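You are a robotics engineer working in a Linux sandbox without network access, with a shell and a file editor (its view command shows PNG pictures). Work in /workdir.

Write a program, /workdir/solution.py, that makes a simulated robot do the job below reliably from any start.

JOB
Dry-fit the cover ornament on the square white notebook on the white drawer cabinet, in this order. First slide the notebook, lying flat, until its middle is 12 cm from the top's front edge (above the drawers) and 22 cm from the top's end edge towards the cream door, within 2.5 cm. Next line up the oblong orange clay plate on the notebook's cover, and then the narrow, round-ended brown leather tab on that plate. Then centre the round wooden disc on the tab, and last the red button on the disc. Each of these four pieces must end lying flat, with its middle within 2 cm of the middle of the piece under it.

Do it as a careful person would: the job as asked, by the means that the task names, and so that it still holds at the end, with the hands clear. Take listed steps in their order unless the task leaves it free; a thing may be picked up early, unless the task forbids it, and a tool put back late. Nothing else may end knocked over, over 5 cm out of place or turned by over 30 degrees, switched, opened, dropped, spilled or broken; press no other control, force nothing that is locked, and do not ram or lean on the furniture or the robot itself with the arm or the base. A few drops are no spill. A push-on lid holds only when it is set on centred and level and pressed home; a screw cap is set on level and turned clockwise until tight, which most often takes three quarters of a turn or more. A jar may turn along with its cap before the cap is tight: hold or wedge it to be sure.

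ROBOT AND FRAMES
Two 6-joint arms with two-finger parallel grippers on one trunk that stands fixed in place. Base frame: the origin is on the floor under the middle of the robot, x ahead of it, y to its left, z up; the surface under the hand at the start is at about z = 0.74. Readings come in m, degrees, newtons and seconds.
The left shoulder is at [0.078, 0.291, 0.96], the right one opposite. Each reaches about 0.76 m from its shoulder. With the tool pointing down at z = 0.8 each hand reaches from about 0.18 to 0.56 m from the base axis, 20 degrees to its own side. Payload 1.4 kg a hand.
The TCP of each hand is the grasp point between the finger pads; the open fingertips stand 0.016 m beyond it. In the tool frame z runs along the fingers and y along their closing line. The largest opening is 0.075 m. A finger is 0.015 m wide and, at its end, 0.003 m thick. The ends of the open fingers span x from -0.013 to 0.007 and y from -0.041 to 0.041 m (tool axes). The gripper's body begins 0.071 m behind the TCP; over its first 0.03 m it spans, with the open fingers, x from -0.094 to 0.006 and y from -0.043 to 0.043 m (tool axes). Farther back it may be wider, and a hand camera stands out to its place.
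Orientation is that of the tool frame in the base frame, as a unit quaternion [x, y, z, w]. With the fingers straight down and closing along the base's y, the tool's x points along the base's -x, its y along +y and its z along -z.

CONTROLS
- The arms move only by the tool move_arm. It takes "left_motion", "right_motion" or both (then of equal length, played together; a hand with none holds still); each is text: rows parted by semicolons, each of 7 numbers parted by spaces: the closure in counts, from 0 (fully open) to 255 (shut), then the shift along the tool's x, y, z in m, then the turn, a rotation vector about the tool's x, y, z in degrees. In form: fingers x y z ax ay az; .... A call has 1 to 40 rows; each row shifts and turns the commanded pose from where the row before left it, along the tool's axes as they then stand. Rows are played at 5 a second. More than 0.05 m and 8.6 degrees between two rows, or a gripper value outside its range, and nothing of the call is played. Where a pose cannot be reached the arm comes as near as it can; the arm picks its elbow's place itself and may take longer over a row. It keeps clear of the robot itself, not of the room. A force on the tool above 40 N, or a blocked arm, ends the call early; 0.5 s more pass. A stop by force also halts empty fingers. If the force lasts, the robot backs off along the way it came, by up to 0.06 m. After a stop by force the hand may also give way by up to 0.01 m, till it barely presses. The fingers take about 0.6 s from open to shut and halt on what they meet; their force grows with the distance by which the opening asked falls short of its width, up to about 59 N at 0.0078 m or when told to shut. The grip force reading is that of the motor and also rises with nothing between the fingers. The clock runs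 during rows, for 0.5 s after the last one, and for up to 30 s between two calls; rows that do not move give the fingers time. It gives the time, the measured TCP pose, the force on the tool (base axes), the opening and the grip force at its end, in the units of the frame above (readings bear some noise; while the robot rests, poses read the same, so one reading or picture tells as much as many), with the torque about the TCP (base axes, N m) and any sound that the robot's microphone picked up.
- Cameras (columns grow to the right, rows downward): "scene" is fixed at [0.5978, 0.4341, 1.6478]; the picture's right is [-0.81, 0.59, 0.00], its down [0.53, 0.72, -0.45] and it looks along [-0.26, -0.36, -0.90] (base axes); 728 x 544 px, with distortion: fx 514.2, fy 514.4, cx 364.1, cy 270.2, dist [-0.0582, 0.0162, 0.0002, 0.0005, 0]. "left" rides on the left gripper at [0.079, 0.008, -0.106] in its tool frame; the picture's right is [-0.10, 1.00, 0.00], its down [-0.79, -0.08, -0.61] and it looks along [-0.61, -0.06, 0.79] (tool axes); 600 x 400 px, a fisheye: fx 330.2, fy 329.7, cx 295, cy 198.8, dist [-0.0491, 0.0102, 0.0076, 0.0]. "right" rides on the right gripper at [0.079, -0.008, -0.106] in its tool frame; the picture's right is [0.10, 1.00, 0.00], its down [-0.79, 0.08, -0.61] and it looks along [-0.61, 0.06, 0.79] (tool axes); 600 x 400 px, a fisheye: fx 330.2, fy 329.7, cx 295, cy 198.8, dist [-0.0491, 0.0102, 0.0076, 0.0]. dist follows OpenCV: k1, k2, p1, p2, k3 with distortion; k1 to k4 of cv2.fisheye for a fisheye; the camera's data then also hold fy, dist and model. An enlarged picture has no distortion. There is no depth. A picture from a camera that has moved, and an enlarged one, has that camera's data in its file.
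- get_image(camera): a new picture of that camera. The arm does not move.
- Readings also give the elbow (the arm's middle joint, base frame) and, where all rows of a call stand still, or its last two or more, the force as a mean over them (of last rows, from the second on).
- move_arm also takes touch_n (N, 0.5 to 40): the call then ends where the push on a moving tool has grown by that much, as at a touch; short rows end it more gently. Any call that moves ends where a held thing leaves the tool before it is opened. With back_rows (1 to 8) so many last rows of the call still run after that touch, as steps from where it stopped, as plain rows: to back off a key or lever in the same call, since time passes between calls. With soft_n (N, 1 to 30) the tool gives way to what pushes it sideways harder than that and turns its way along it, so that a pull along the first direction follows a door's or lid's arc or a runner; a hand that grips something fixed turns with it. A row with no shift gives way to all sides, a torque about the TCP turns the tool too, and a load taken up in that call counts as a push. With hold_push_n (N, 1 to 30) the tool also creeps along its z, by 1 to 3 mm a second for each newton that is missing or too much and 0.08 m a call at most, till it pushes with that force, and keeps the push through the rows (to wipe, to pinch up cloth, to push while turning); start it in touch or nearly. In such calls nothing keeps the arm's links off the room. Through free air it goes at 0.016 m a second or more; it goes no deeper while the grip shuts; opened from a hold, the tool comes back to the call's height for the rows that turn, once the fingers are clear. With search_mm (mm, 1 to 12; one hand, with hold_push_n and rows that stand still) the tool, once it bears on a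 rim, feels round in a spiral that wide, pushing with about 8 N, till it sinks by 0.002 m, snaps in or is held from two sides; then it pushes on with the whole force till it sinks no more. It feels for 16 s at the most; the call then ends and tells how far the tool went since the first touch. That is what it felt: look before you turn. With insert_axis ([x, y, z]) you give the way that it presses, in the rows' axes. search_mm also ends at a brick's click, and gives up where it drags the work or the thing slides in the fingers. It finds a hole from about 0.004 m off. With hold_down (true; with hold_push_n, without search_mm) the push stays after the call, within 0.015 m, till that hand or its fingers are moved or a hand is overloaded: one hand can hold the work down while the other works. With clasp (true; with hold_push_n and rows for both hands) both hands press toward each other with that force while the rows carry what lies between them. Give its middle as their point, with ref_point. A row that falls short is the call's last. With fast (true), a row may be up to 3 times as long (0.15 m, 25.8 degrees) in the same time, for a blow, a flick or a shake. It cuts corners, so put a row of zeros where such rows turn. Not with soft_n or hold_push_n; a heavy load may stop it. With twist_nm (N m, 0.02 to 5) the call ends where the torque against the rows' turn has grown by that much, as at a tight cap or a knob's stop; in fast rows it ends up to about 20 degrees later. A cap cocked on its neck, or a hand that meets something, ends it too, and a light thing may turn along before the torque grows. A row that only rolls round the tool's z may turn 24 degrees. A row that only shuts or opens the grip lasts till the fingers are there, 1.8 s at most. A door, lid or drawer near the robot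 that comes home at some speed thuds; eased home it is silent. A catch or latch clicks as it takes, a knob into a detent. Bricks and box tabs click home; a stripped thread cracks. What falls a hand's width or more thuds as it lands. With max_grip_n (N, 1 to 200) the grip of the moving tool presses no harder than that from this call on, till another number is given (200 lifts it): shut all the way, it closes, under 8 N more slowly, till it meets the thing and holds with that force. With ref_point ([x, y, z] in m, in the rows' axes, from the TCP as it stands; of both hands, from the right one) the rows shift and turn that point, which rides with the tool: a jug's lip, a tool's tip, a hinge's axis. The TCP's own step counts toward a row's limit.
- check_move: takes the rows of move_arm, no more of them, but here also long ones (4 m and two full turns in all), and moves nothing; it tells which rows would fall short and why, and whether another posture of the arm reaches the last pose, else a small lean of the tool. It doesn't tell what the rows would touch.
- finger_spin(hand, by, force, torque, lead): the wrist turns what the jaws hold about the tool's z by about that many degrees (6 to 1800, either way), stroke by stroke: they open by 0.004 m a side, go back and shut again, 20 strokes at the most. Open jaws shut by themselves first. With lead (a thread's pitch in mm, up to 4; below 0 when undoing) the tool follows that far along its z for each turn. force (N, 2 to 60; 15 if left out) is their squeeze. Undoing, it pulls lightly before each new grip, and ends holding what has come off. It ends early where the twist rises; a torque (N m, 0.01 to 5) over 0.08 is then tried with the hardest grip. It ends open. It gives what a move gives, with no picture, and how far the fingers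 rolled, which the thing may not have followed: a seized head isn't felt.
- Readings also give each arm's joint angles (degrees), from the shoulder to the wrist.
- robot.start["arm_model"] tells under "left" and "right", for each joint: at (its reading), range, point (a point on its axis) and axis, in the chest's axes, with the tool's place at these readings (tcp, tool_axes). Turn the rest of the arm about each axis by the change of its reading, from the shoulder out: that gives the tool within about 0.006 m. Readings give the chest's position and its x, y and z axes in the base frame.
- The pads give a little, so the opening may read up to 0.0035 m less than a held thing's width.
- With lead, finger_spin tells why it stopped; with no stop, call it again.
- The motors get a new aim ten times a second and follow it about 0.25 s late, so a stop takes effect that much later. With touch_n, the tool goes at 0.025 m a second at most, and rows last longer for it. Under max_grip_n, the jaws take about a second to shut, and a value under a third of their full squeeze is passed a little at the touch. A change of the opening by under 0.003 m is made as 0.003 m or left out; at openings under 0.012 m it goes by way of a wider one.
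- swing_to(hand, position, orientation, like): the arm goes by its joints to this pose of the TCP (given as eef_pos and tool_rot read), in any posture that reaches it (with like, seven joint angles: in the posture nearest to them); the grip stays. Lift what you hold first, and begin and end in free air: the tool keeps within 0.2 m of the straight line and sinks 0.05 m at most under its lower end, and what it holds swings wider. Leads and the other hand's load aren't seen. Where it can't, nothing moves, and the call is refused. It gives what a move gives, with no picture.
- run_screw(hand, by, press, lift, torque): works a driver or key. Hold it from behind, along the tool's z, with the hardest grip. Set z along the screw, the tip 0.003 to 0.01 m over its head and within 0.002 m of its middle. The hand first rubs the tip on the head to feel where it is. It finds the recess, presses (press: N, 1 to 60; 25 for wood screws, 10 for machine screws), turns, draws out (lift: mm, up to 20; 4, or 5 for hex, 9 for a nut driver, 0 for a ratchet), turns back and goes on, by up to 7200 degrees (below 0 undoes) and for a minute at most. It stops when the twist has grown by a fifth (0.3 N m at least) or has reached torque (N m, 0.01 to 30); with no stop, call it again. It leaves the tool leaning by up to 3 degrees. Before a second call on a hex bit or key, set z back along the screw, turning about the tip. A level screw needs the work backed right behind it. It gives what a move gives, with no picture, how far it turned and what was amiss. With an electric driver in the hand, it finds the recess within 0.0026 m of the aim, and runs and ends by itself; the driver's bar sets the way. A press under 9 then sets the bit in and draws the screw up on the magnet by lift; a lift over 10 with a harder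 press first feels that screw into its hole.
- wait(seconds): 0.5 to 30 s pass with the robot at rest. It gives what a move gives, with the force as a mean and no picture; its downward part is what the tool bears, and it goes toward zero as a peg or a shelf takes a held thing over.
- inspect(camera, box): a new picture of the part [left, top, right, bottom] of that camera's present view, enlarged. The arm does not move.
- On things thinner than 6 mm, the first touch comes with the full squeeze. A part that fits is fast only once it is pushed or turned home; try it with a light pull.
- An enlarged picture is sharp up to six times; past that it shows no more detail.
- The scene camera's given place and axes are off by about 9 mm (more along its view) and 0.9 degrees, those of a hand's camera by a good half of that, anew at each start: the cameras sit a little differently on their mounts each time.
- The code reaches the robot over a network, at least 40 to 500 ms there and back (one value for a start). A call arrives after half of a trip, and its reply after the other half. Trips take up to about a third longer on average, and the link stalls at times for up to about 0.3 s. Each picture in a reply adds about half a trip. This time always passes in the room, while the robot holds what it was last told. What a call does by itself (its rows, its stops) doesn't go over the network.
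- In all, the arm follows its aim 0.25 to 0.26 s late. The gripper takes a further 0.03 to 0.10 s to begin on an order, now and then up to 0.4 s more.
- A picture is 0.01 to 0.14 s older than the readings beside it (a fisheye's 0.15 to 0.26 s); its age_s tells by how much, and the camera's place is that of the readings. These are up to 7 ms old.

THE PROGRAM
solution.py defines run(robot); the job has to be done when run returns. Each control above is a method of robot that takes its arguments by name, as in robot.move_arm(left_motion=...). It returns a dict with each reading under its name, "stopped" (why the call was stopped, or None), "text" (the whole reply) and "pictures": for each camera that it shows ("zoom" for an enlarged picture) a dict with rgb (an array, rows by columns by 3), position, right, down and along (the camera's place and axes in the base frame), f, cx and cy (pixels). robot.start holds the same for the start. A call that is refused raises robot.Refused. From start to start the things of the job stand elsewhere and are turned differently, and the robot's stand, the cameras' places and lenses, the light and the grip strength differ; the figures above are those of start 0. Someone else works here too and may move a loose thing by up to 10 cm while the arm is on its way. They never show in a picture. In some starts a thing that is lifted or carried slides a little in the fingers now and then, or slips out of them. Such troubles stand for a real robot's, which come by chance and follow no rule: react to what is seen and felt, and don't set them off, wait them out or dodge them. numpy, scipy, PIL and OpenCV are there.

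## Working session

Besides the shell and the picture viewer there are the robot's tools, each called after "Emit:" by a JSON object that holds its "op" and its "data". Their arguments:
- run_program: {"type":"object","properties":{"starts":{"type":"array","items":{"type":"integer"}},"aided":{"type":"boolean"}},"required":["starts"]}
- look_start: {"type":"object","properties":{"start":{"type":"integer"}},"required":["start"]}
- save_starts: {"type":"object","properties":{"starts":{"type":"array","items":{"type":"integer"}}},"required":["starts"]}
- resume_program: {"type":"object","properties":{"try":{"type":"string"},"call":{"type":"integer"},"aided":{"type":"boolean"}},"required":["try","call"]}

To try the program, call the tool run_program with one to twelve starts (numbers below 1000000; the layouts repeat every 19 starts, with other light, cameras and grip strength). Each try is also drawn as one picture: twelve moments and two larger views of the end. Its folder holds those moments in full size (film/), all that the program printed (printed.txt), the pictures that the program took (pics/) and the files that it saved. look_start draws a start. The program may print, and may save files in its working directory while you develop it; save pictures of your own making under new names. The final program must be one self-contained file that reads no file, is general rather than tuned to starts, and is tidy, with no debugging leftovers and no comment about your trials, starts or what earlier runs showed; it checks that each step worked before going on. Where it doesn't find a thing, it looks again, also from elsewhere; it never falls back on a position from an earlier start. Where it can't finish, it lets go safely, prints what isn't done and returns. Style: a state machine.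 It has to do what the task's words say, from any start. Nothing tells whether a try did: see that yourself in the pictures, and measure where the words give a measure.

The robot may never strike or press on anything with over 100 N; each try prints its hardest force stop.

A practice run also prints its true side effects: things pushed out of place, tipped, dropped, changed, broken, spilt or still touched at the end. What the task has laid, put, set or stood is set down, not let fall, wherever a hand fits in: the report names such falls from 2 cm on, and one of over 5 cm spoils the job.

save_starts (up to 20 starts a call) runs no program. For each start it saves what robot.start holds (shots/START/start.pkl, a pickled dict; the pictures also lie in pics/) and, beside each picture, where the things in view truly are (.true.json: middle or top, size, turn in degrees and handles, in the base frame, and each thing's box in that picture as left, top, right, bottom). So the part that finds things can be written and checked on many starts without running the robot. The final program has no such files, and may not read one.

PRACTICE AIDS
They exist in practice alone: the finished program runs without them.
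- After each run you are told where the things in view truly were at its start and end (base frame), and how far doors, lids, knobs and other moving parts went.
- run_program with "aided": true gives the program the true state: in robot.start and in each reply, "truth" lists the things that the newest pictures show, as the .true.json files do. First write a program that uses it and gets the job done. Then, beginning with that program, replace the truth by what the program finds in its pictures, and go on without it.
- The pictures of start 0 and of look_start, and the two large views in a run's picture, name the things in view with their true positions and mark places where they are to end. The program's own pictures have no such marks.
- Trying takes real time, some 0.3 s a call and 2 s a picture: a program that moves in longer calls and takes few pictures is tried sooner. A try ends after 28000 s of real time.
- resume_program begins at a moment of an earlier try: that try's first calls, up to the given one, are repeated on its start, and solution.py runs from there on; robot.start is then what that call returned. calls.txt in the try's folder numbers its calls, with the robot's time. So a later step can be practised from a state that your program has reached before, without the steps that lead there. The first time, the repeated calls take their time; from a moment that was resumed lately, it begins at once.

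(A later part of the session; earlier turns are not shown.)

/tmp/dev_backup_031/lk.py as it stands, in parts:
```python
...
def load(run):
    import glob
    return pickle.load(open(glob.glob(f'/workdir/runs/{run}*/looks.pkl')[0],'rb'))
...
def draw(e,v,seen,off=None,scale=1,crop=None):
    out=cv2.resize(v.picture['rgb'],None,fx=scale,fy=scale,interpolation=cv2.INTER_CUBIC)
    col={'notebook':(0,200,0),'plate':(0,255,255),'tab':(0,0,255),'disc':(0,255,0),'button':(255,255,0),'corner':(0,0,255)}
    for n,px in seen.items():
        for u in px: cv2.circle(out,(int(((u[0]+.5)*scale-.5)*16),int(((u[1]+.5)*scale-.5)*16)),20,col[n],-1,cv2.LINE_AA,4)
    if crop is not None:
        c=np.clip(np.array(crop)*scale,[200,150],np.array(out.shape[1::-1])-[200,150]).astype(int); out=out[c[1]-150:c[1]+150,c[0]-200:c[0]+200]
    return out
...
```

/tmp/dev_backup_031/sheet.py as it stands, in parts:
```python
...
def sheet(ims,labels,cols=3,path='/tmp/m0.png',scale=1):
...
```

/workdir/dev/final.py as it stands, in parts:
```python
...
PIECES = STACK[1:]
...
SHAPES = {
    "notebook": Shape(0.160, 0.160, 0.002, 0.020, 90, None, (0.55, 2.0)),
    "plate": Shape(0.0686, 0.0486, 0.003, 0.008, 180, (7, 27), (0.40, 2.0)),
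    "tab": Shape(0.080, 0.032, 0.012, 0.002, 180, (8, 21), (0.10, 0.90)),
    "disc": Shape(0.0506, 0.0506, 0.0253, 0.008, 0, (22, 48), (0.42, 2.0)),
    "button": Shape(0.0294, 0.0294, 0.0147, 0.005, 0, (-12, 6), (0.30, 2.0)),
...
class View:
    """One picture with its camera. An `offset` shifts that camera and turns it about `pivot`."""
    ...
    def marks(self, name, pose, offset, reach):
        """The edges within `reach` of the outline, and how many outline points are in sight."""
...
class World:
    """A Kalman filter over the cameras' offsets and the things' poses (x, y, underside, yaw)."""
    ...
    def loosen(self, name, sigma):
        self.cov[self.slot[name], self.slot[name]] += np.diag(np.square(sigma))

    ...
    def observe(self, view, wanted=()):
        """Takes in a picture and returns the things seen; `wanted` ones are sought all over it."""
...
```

View /workdir/runs/033_start54/film.png

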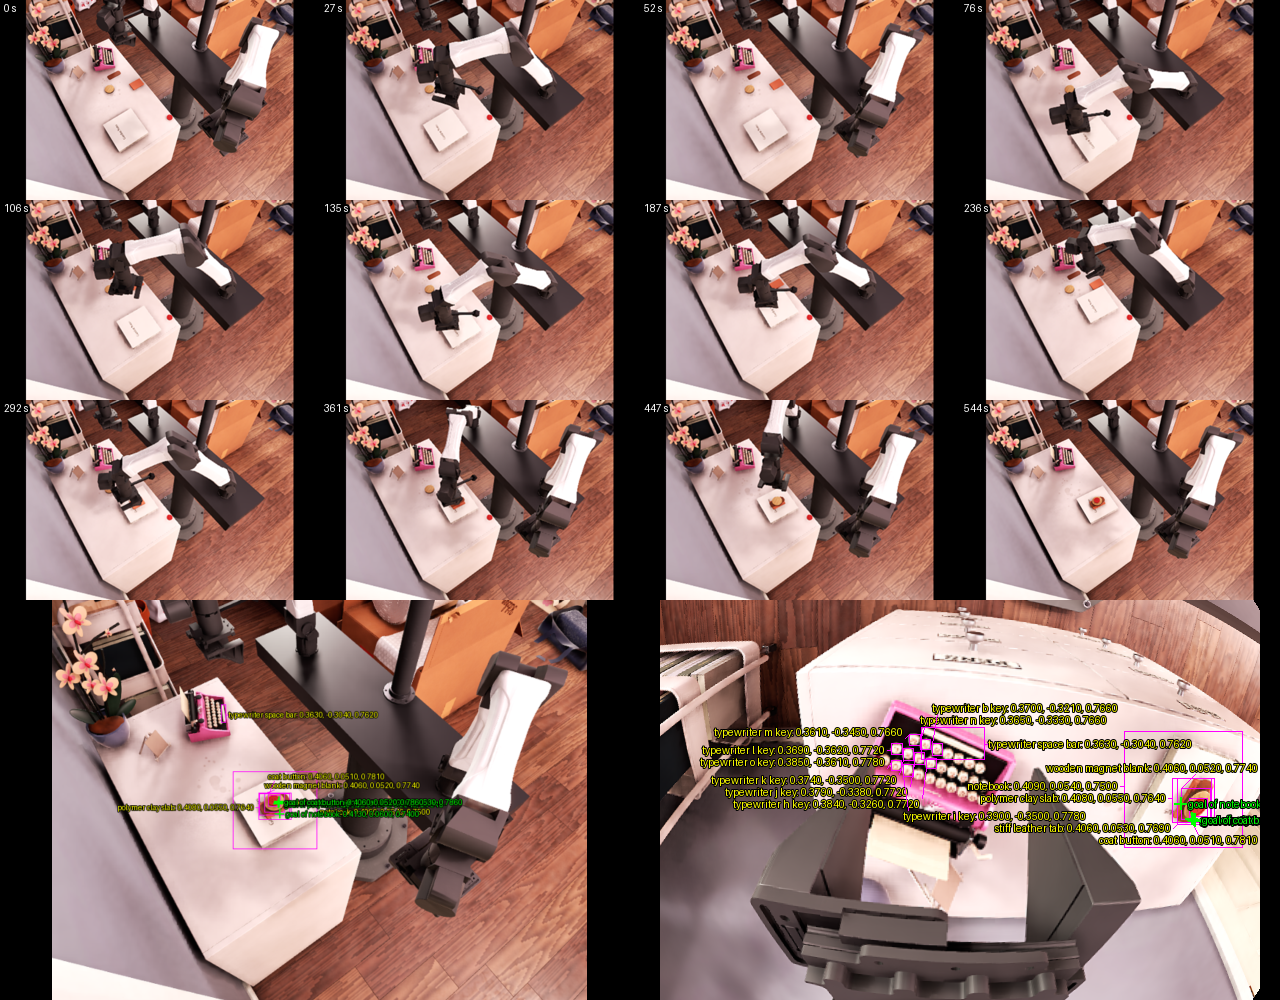

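```bash
cd /workdir/runs && ls 033_start54/pics | head -6; python3 - <<'EOF'
import glob,json,re,numpy as np
for d in sorted(glob.glob('/workdir/runs/03[23]_*')):
    out=[]
    for f in sorted(glob.glob(d+'/pics/*.json')):
        j=json.load(open(f)); n=f.split('/')[-1][:-5]
        p=j['position']; out.append((n,p))
    calls=[l.split() for l in open(d+'/calls.txt')]
    print(d.split('/')[-1],len(out),'pictures; get_image calls',sum(c[3]=='get_image' for c in calls))
EOF
awk '{d=$2-p; p=$2; printf "%d:%s%.1f ", $1, substr($4,1,1), d}' 033_start54/calls.txt | fold -w 220 | head -6
```

```text
000_left.json
000_left.png
000_right.json
000_right.png
000_scene.json
000_scene.png
032_start45 35 pictures; get_image calls 32
032_start46 39 pictures; get_image calls 36
032_start47 38 pictures; get_image calls 35
032_start48 40 pictures; get_image calls 37
032_start49 44 pictures; get_image calls 41
032_start50 42 pictures; get_image calls 39
033_start51 39 pictures; get_image calls 36
033_start52 47 pictures; get_image calls 44
033_start53 46 pictures; get_image calls 43
033_start54 45 pictures; get_image calls 42
033_start55 42 pictures; get_image calls 39
033_start56 47 pictures; get_image calls 44
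1:m2.7 2:m3.0 3:w1.1 4:g0.0 5:m5.8 6:m5.8 7:w1.1 8:g0.0 9:m7.7 10:w1.0 11:g0.1 12:m4.7 13:w1.1 14:g0.0 15:m6.3 16:m5.0 17:w1.0 18:g0.1 19:m5.8 20:m5.2 21:m2.0 22:w1.0 23:g0.1 24:m4.4 25:m2.6 26:m1.6 27:m1.1 28:m1.2 29:m1
.2 30:m1.1 31:m1.2 32:m1.2 33:m1.2 34:m2.9 35:m1.8 36:m1.8 37:m1.8 38:m1.2 39:m3.0 40:m1.8 41:m1.5 42:m1.4 43:m2.8 44:m2.4 45:m1.7 46:m4.6 47:w1.1 48:g0.0 49:m6.7 50:w1.0 51:g0.1 52:m3.4 53:m1.9 54:w1.1 55:g0.1 56:m3.9 5
7:m2.8 58:m1.4 59:m1.1 60:m1.2 61:m1.2 62:m1.1 63:m1.2 64:m1.2 65:m1.2 66:m1.1 67:m2.8 68:m1.8 69:m1.7 70:m1.6 71:m1.8 72:m1.8 73:m0.9 74:m1.2 75:m2.6 76:m2.4 77:m1.7 78:m5.2 79:w1.1 80:g0.0 81:m6.3 82:w1.1 83:g0.1 84:m3
.8 85:m2.0 86:w1.0 87:g0.1 88:m4.1 89:m2.6 90:m1.3 91:m1.2 92:m1.2 93:m1.1 94:m1.2 95:m1.2 96:m1.2 97:m1.1 98:m1.2 99:m3.1 100:m1.4 101:m1.9 102:m2.5 103:m2.4 104:m1.8 105:m5.2 106:w1.0 107:g0.1 108:m6.4 109:w1.0 110:g0.
1 111:m5.4 112:m2.2 113:w1.0 114:g0.1 115:m2.8 116:m2.6 117:m1.6 118:m1.2 119:m0.9 120:w1.1 121:g0.1 122:m1.7 123:m1.2 124:m1.1 125:m1.2 126:m1.2 127:m1.2 128:m1.1 129:m2.6 130:m2.6 131:m2.4 132:w1.0 133:w1.1 134:g0.0 13
5:m2.0 136:m2.8 137:w1.0 138:g0.1 139:m1.8 140:m1.1 141:w1.1 142:g0.1 143:m1.5 144:m1.1 145:m1.2 146:m1.2 147:m1.2 148:m1.2 149:m1.1 150:m1.2 151:m1.4 152:m1.0 153:m0.9 154:m1.0 155:m1.8 156:m2.4 157:m1.7 158:m2.4 159:w1
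```

```bash
cd /workdir/runs && python3 - <<'EOF'
import glob,cv2,numpy as np
def strip(d):
    fs=[f for f in sorted(glob.glob(d+'/pics/*.png')) if not f.split('/')[-1].startswith('000')]
    ims=[]
    for f in fs:
        im=cv2.imread(f); im=cv2.resize(im[:300,100:500] if im.shape[1]==600 else im,(132,99),interpolation=cv2.INTER_AREA)
        cv2.putText(im,d[-2:]+':'+f.split('/')[-1][:5],(2,96),0,.36,(0,255,0),1); ims.append(im)
    while len(ims)%15: ims.append(np.zeros_like(ims[0]))
    return np.vstack([np.hstack(ims[i:i+15]) for i in range(0,len(ims),15)]+[np.full((6,132*15,3),255,np.uint8)])
ds=sorted(glob.glob('/workdir/runs/03[23]_*'))
for k in range(3): cv2.imwrite(f'/tmp/s{k}.png',np.vstack([strip(d) for d in ds[4*k:4*k+4]]))
EOF
```

```text
(no output)
```

View /tmp/s2.png

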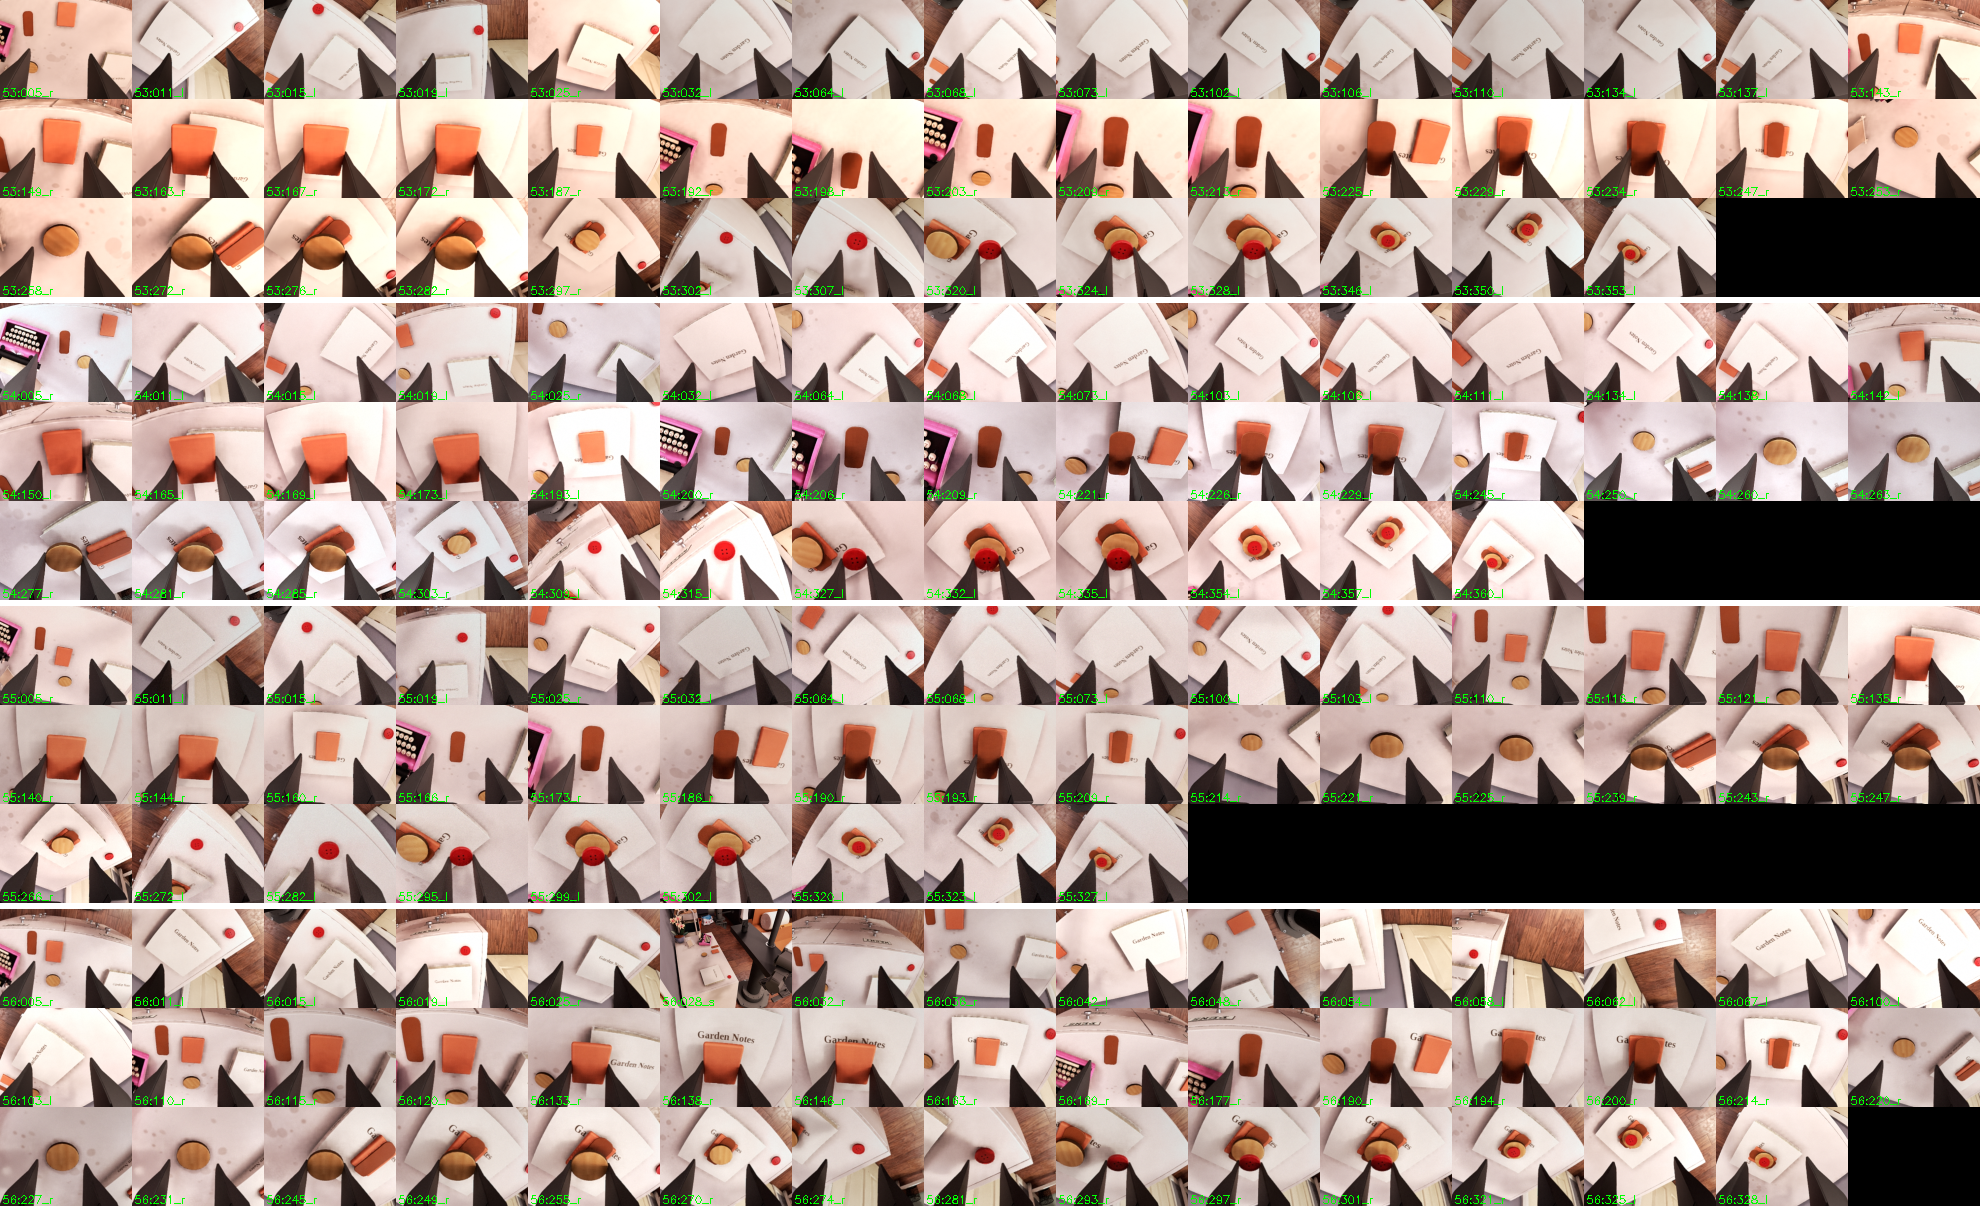

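View /tmp/s1.png

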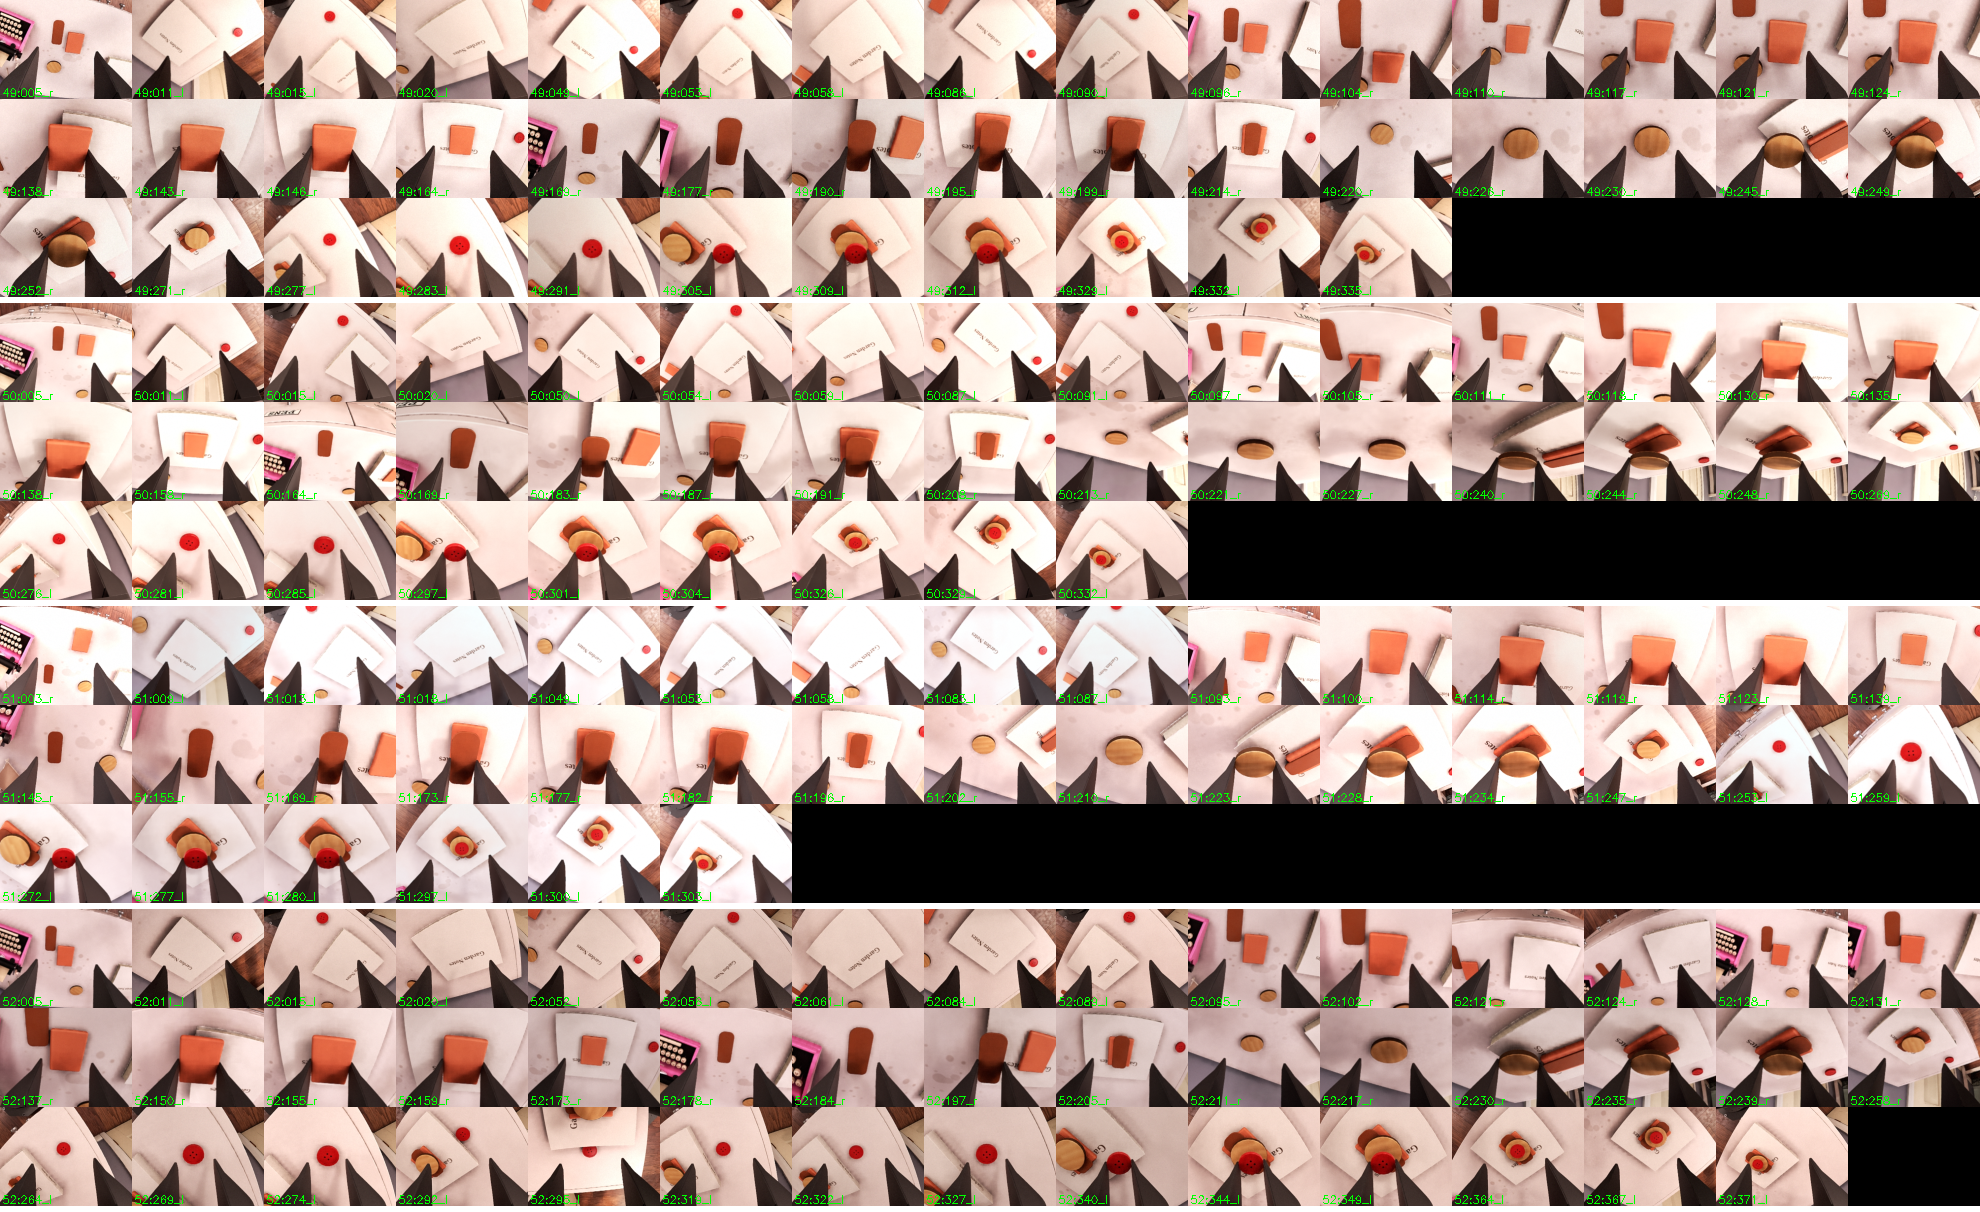

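View /tmp/s0.png

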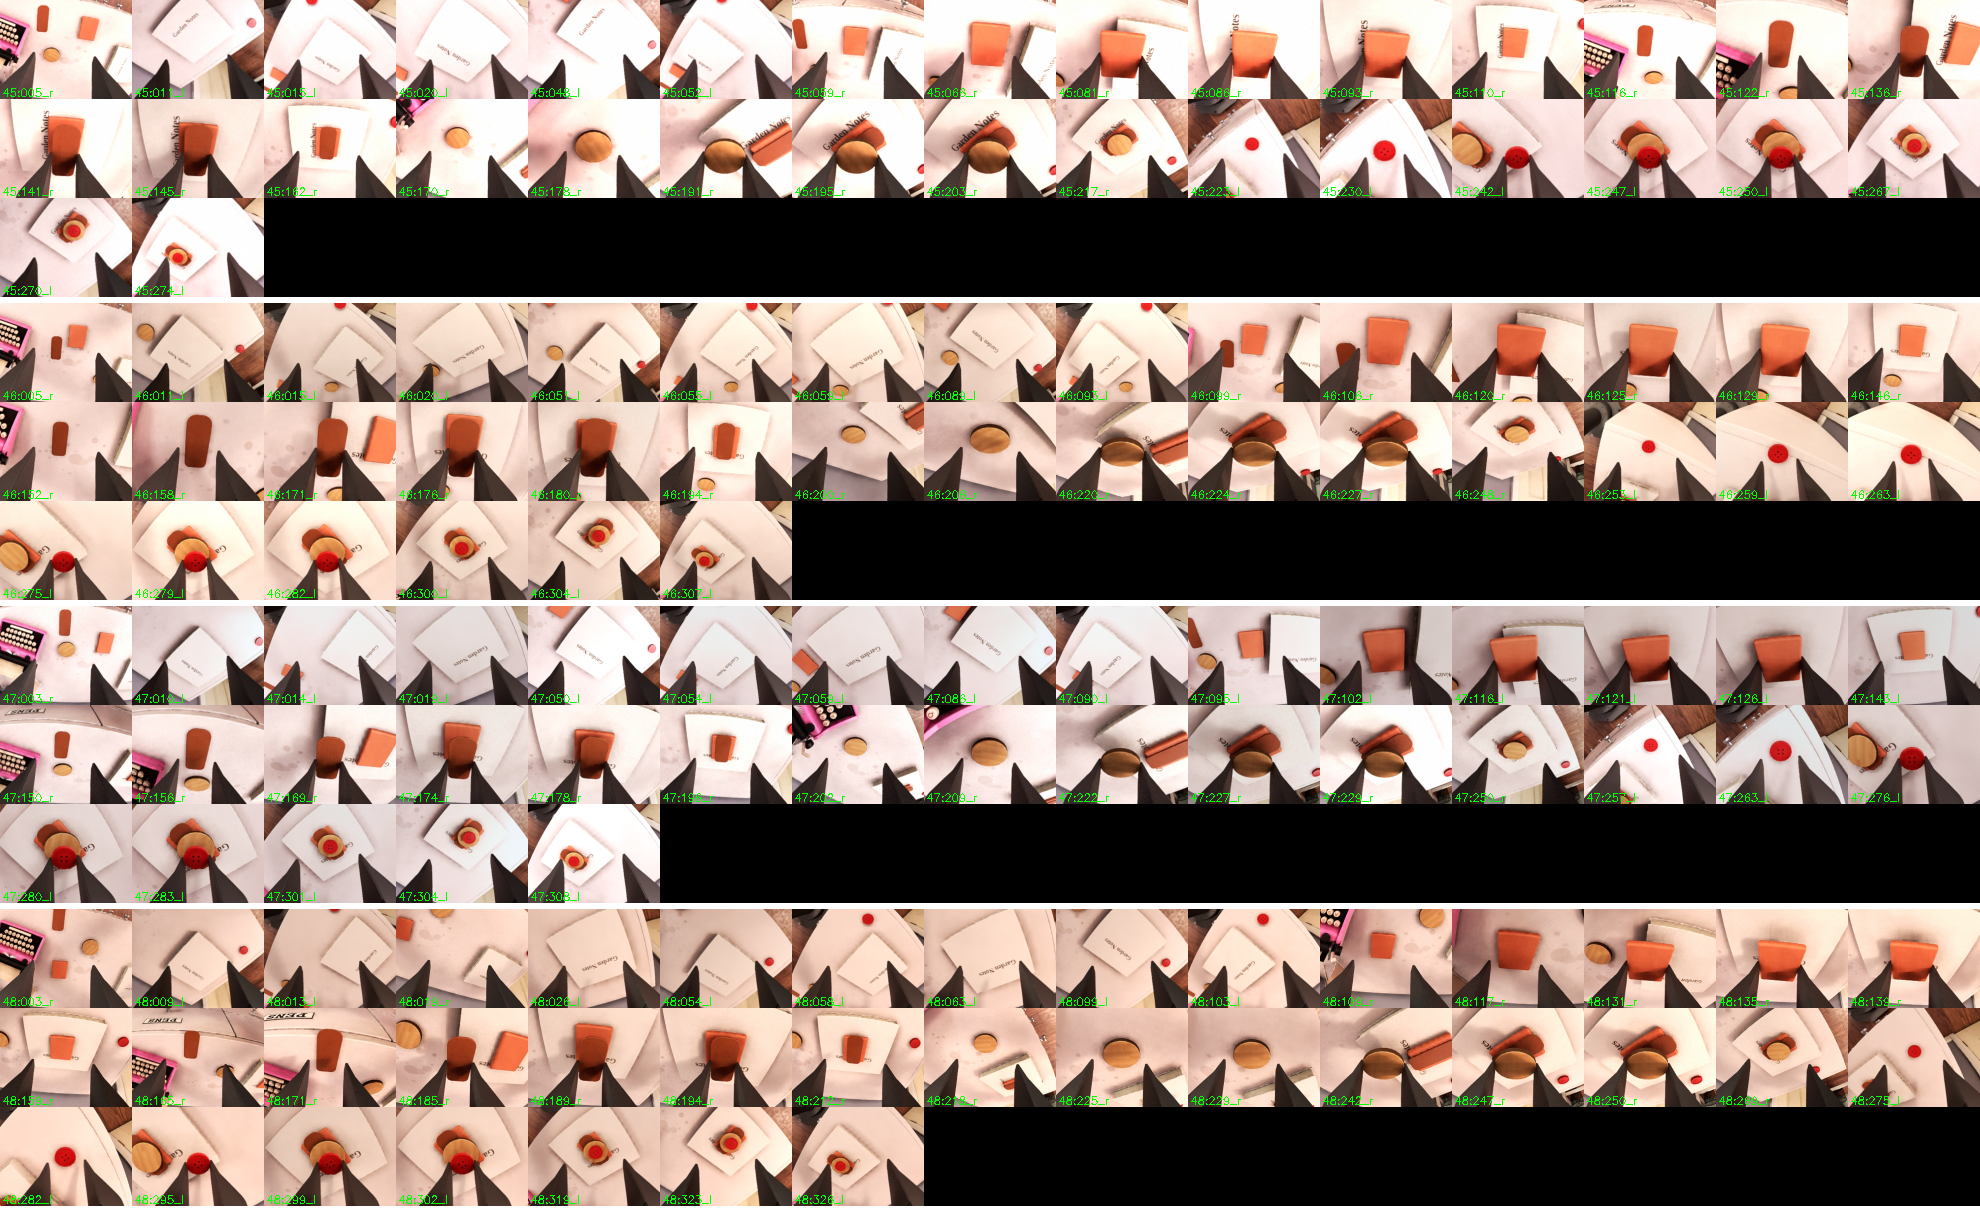

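```bash
cd /workdir/dev && cat > surv.py <<'EOF'
from lk import *
import glob,json
def views(d,n):
    for f in [f for f in sorted(glob.glob(d+'/pics/*.json')) if not f.split('/')[-1].startswith('000')][:n]:
        j=json.load(open(f)); j['rgb']=cv2.imread(f[:-4]+'png')[...,::-1].copy(); cam=f[:-5].split('_')[-1]
        yield f.split('/')[-1][:-5],View(j,cam)
if __name__=='__main__':
    d=glob.glob(f'/workdir/runs/{sys.argv[1]}*')[0]; w=World(); ims=[]; lb=[]
    _f=World.fuse
    def f2(s,v,sg): s._sg=sg; return _f(s,v,sg)
    World.fuse=f2
    for name,v in views(d,int(sys.argv[2])):
        if v.camera!='scene': w.loosen(v.camera,[.004]*3+[.03]*3)
        want=[n for n in SHAPES if w.known.get(n,0)<(1 if n in PIECES else 2)]
        r=w.observe(v,want); print(name,'wanted',want,'seen',{n:len(w._sg[n].marks.index) for n in r},w['corner'][:2]*1000)
        ims.append(draw(None,v,{n:w._sg[n].marks.pixels for n in r})[:400,:600]); lb.append(name)
    sheet(ims[1:9],lb[1:9],cols=4,scale=.7)
EOF
python3 surv.py 033_start56 13; grep LOOK ../runs/031_start37/dev.txt | head -11 | cut -c1-170
```

```text
005_right wanted ['notebook', 'plate', 'tab', 'disc', 'button', 'corner'] seen {'tab': 54, 'disc': 59, 'button': 36, 'plate': 70} [0. 0.]
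011_left wanted ['notebook', 'corner'] seen {'corner': 37, 'button': 36, 'notebook': 85} [358.7 181.8]
015_left wanted ['notebook', 'corner'] seen {'disc': 38, 'button': 36, 'notebook': 90} [349.1 179.5]
019_left wanted ['corner'] seen {'notebook': 80, 'tab': 44, 'disc': 59, 'plate': 70, 'button': 36} [346.6 181.9]
025_right wanted ['corner'] seen {'disc': 60, 'button': 36, 'notebook': 92} [346.5 182.3]
028_scene wanted ['corner'] seen {'notebook': 99, 'tab': 35, 'disc': 59, 'plate': 67, 'button': 36} [346.1 181.5]
032_right wanted ['corner'] seen {'tab': 54, 'button': 36, 'plate': 46, 'notebook': 63} [346.  181.3]
036_right wanted ['corner'] seen {'notebook': 88, 'tab': 33, 'disc': 60, 'plate': 50, 'button': 36} [346.3 181.3]
042_left wanted ['corner'] seen {'tab': 54, 'disc': 32, 'plate': 70, 'notebook': 99} [346.3 181.4]
048_right wanted ['corner'] seen {'disc': 60, 'plate': 70, 'notebook': 98} [346.5 181.4]
054_left wanted ['corner'] seen {'disc': 30, 'notebook': 98} [346.5 181.5]
058_left wanted ['corner'] seen {'button': 36, 'notebook': 57} [346.3 181.4]
062_left wanted ['corner'] seen {'corner': 34, 'button': 36, 'notebook': 63} [346.5 180.9]
  LOOK 0 call 4 right 2.6s pla70*[410,-217,-2d] tab54*[386,-289,-2d] dis58*[521,-216] but36*[411,125] | drop [] missed ['notebook', 'corner'] off [0.8 0.6 1. ] [-2.   3.8
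  LOOK 1 call 8 left 1.3s not99*[527,53,-2d] but36[405,122] cor39*[355,190,-3d] | drop [] missed [] off [ 2.   3.2 -0.3] [-1.7 -1.3 -0.7] 
  LOOK 2 call 11 left 1.0s not92[529,51,-1d] tab16[385,-291,-2d] dis20[519,-216] but36[406,117] | drop [] missed ['corner'] off [ 3.2 -1.8 -2. ] [-2.4 -2.2 -0. ] 
  LOOK 3 call 14 left 1.0s not66[528,53,-1d] pla70[409,-219,-1d] tab54[386,-292,-1d] dis59[520,-215] but36[404,118] | drop [] missed ['corner'] off [ 3.8  2.7 -1.2] [-2.2
  LOOK 4 call 18 right 0.9s not88[524,57,1d] dis60[525,-210] but36[399,120] | drop [] missed ['corner'] off [ 2.  -4.9 -5.5] [-4.4  2.4  1.6] 
  LOOK 5 call 20 scene 1.2s not104[524,55,1d] pla69[414,-220,0d] tab54[393,-293,0d] dis57[525,-213] but36[399,116] | drop [] missed ['corner'] off [-0.1 10.8  2.6] [-0.2 
  LOOK 6 call 23 right 1.1s not60[525,54,1d] pla45[414,-220,0d] tab54[394,-293,0d] but36[399,117] | drop [] missed ['corner'] off [ 2.9 -7.5 -3. ] [-4.2  2.1  1.8] 
  LOOK 7 call 26 right 1.2s not84[525,53,1d] pla48[413,-220,-0d] tab31[392,-292,0d] dis55[524,-214] but36[399,117] | drop [] missed ['corner'] off [-0.  -3.8 -5. ] [-3.2 
  LOOK 8 call 30 left 1.0s not99[525,54,1d] pla70[413,-220,0d] tab54[392,-293,0d] dis48[524,-214] | drop [] missed ['corner'] off [-2.5 -0.5 -1.7] [-2.6 -1.6  1.8] 
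  LOOK 9 call 34 right 1.0s not103[525,53,1d] pla59[413,-220,0d] dis60[524,-213] cor28[346,182,0d] | drop [] missed [] off [ 1.6 -4.7 -4.3] [-2.6  2.7  1.7] 
  LOOK 10 call 39 left 0.4s not98[525,53,1d] pla70[413,-220,0d] tab54[392,-293,0d] dis37[524,-213] | drop [] missed [] off [-2.4  1.  -0.5] [-2.7 -2.4  1.7] 
```

View /tmp/m0.png

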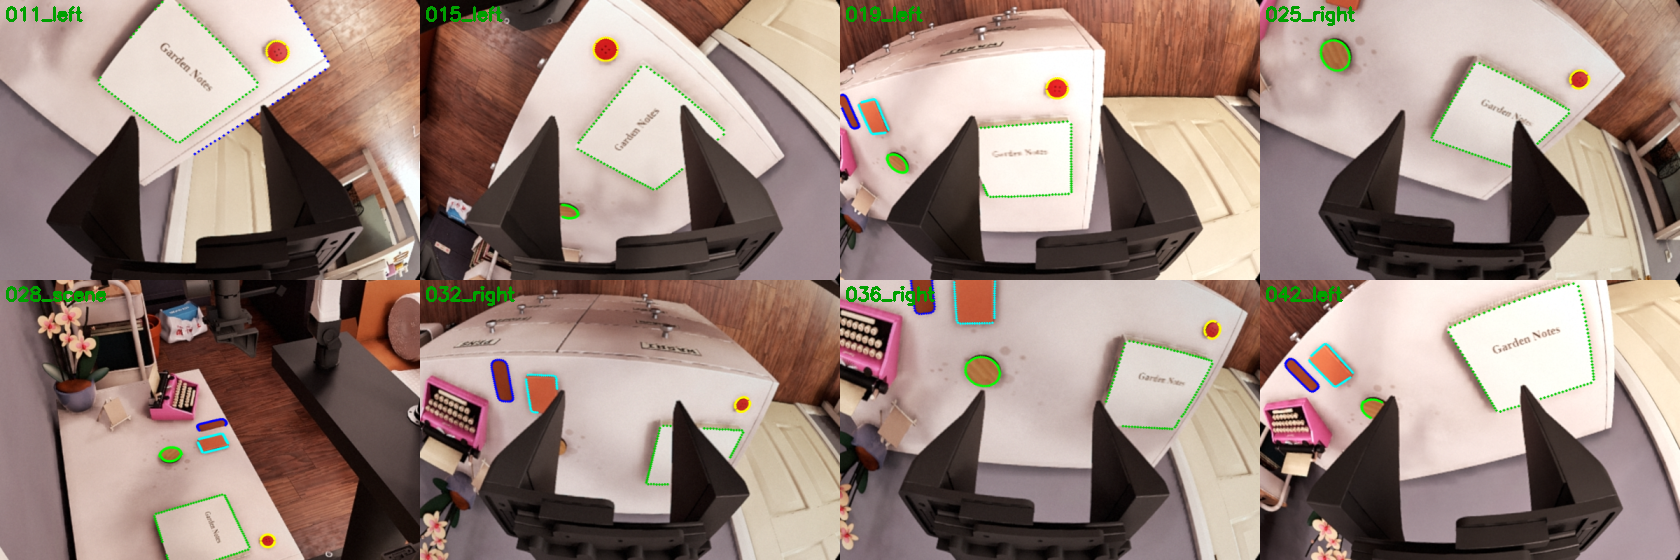

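```bash
cd /workdir/runs/033_start52 && python3 - <<'EOF'
import glob,cv2,numpy as np
ims=[]
for n in ('102','121','197','205','274','291','295','314'):
    f=sorted(glob.glob(f'pics/{n}_*.png') or glob.glob(f'pics/{n[:2]}*_*.png'))[0]
    im=cv2.resize(cv2.imread(f),(330,220),interpolation=cv2.INTER_AREA); cv2.putText(im,f[5:-4],(2,14),0,.5,(0,200,0),2); ims.append(im)
cv2.imwrite('/tmp/m1.png',np.vstack([np.hstack(ims[:4]),np.hstack(ims[4:])]))
EOF
md5sum /workdir/solution.py
```

```text
ed93eac0524571c2654658e61723b1f7  /workdir/solution.py
```

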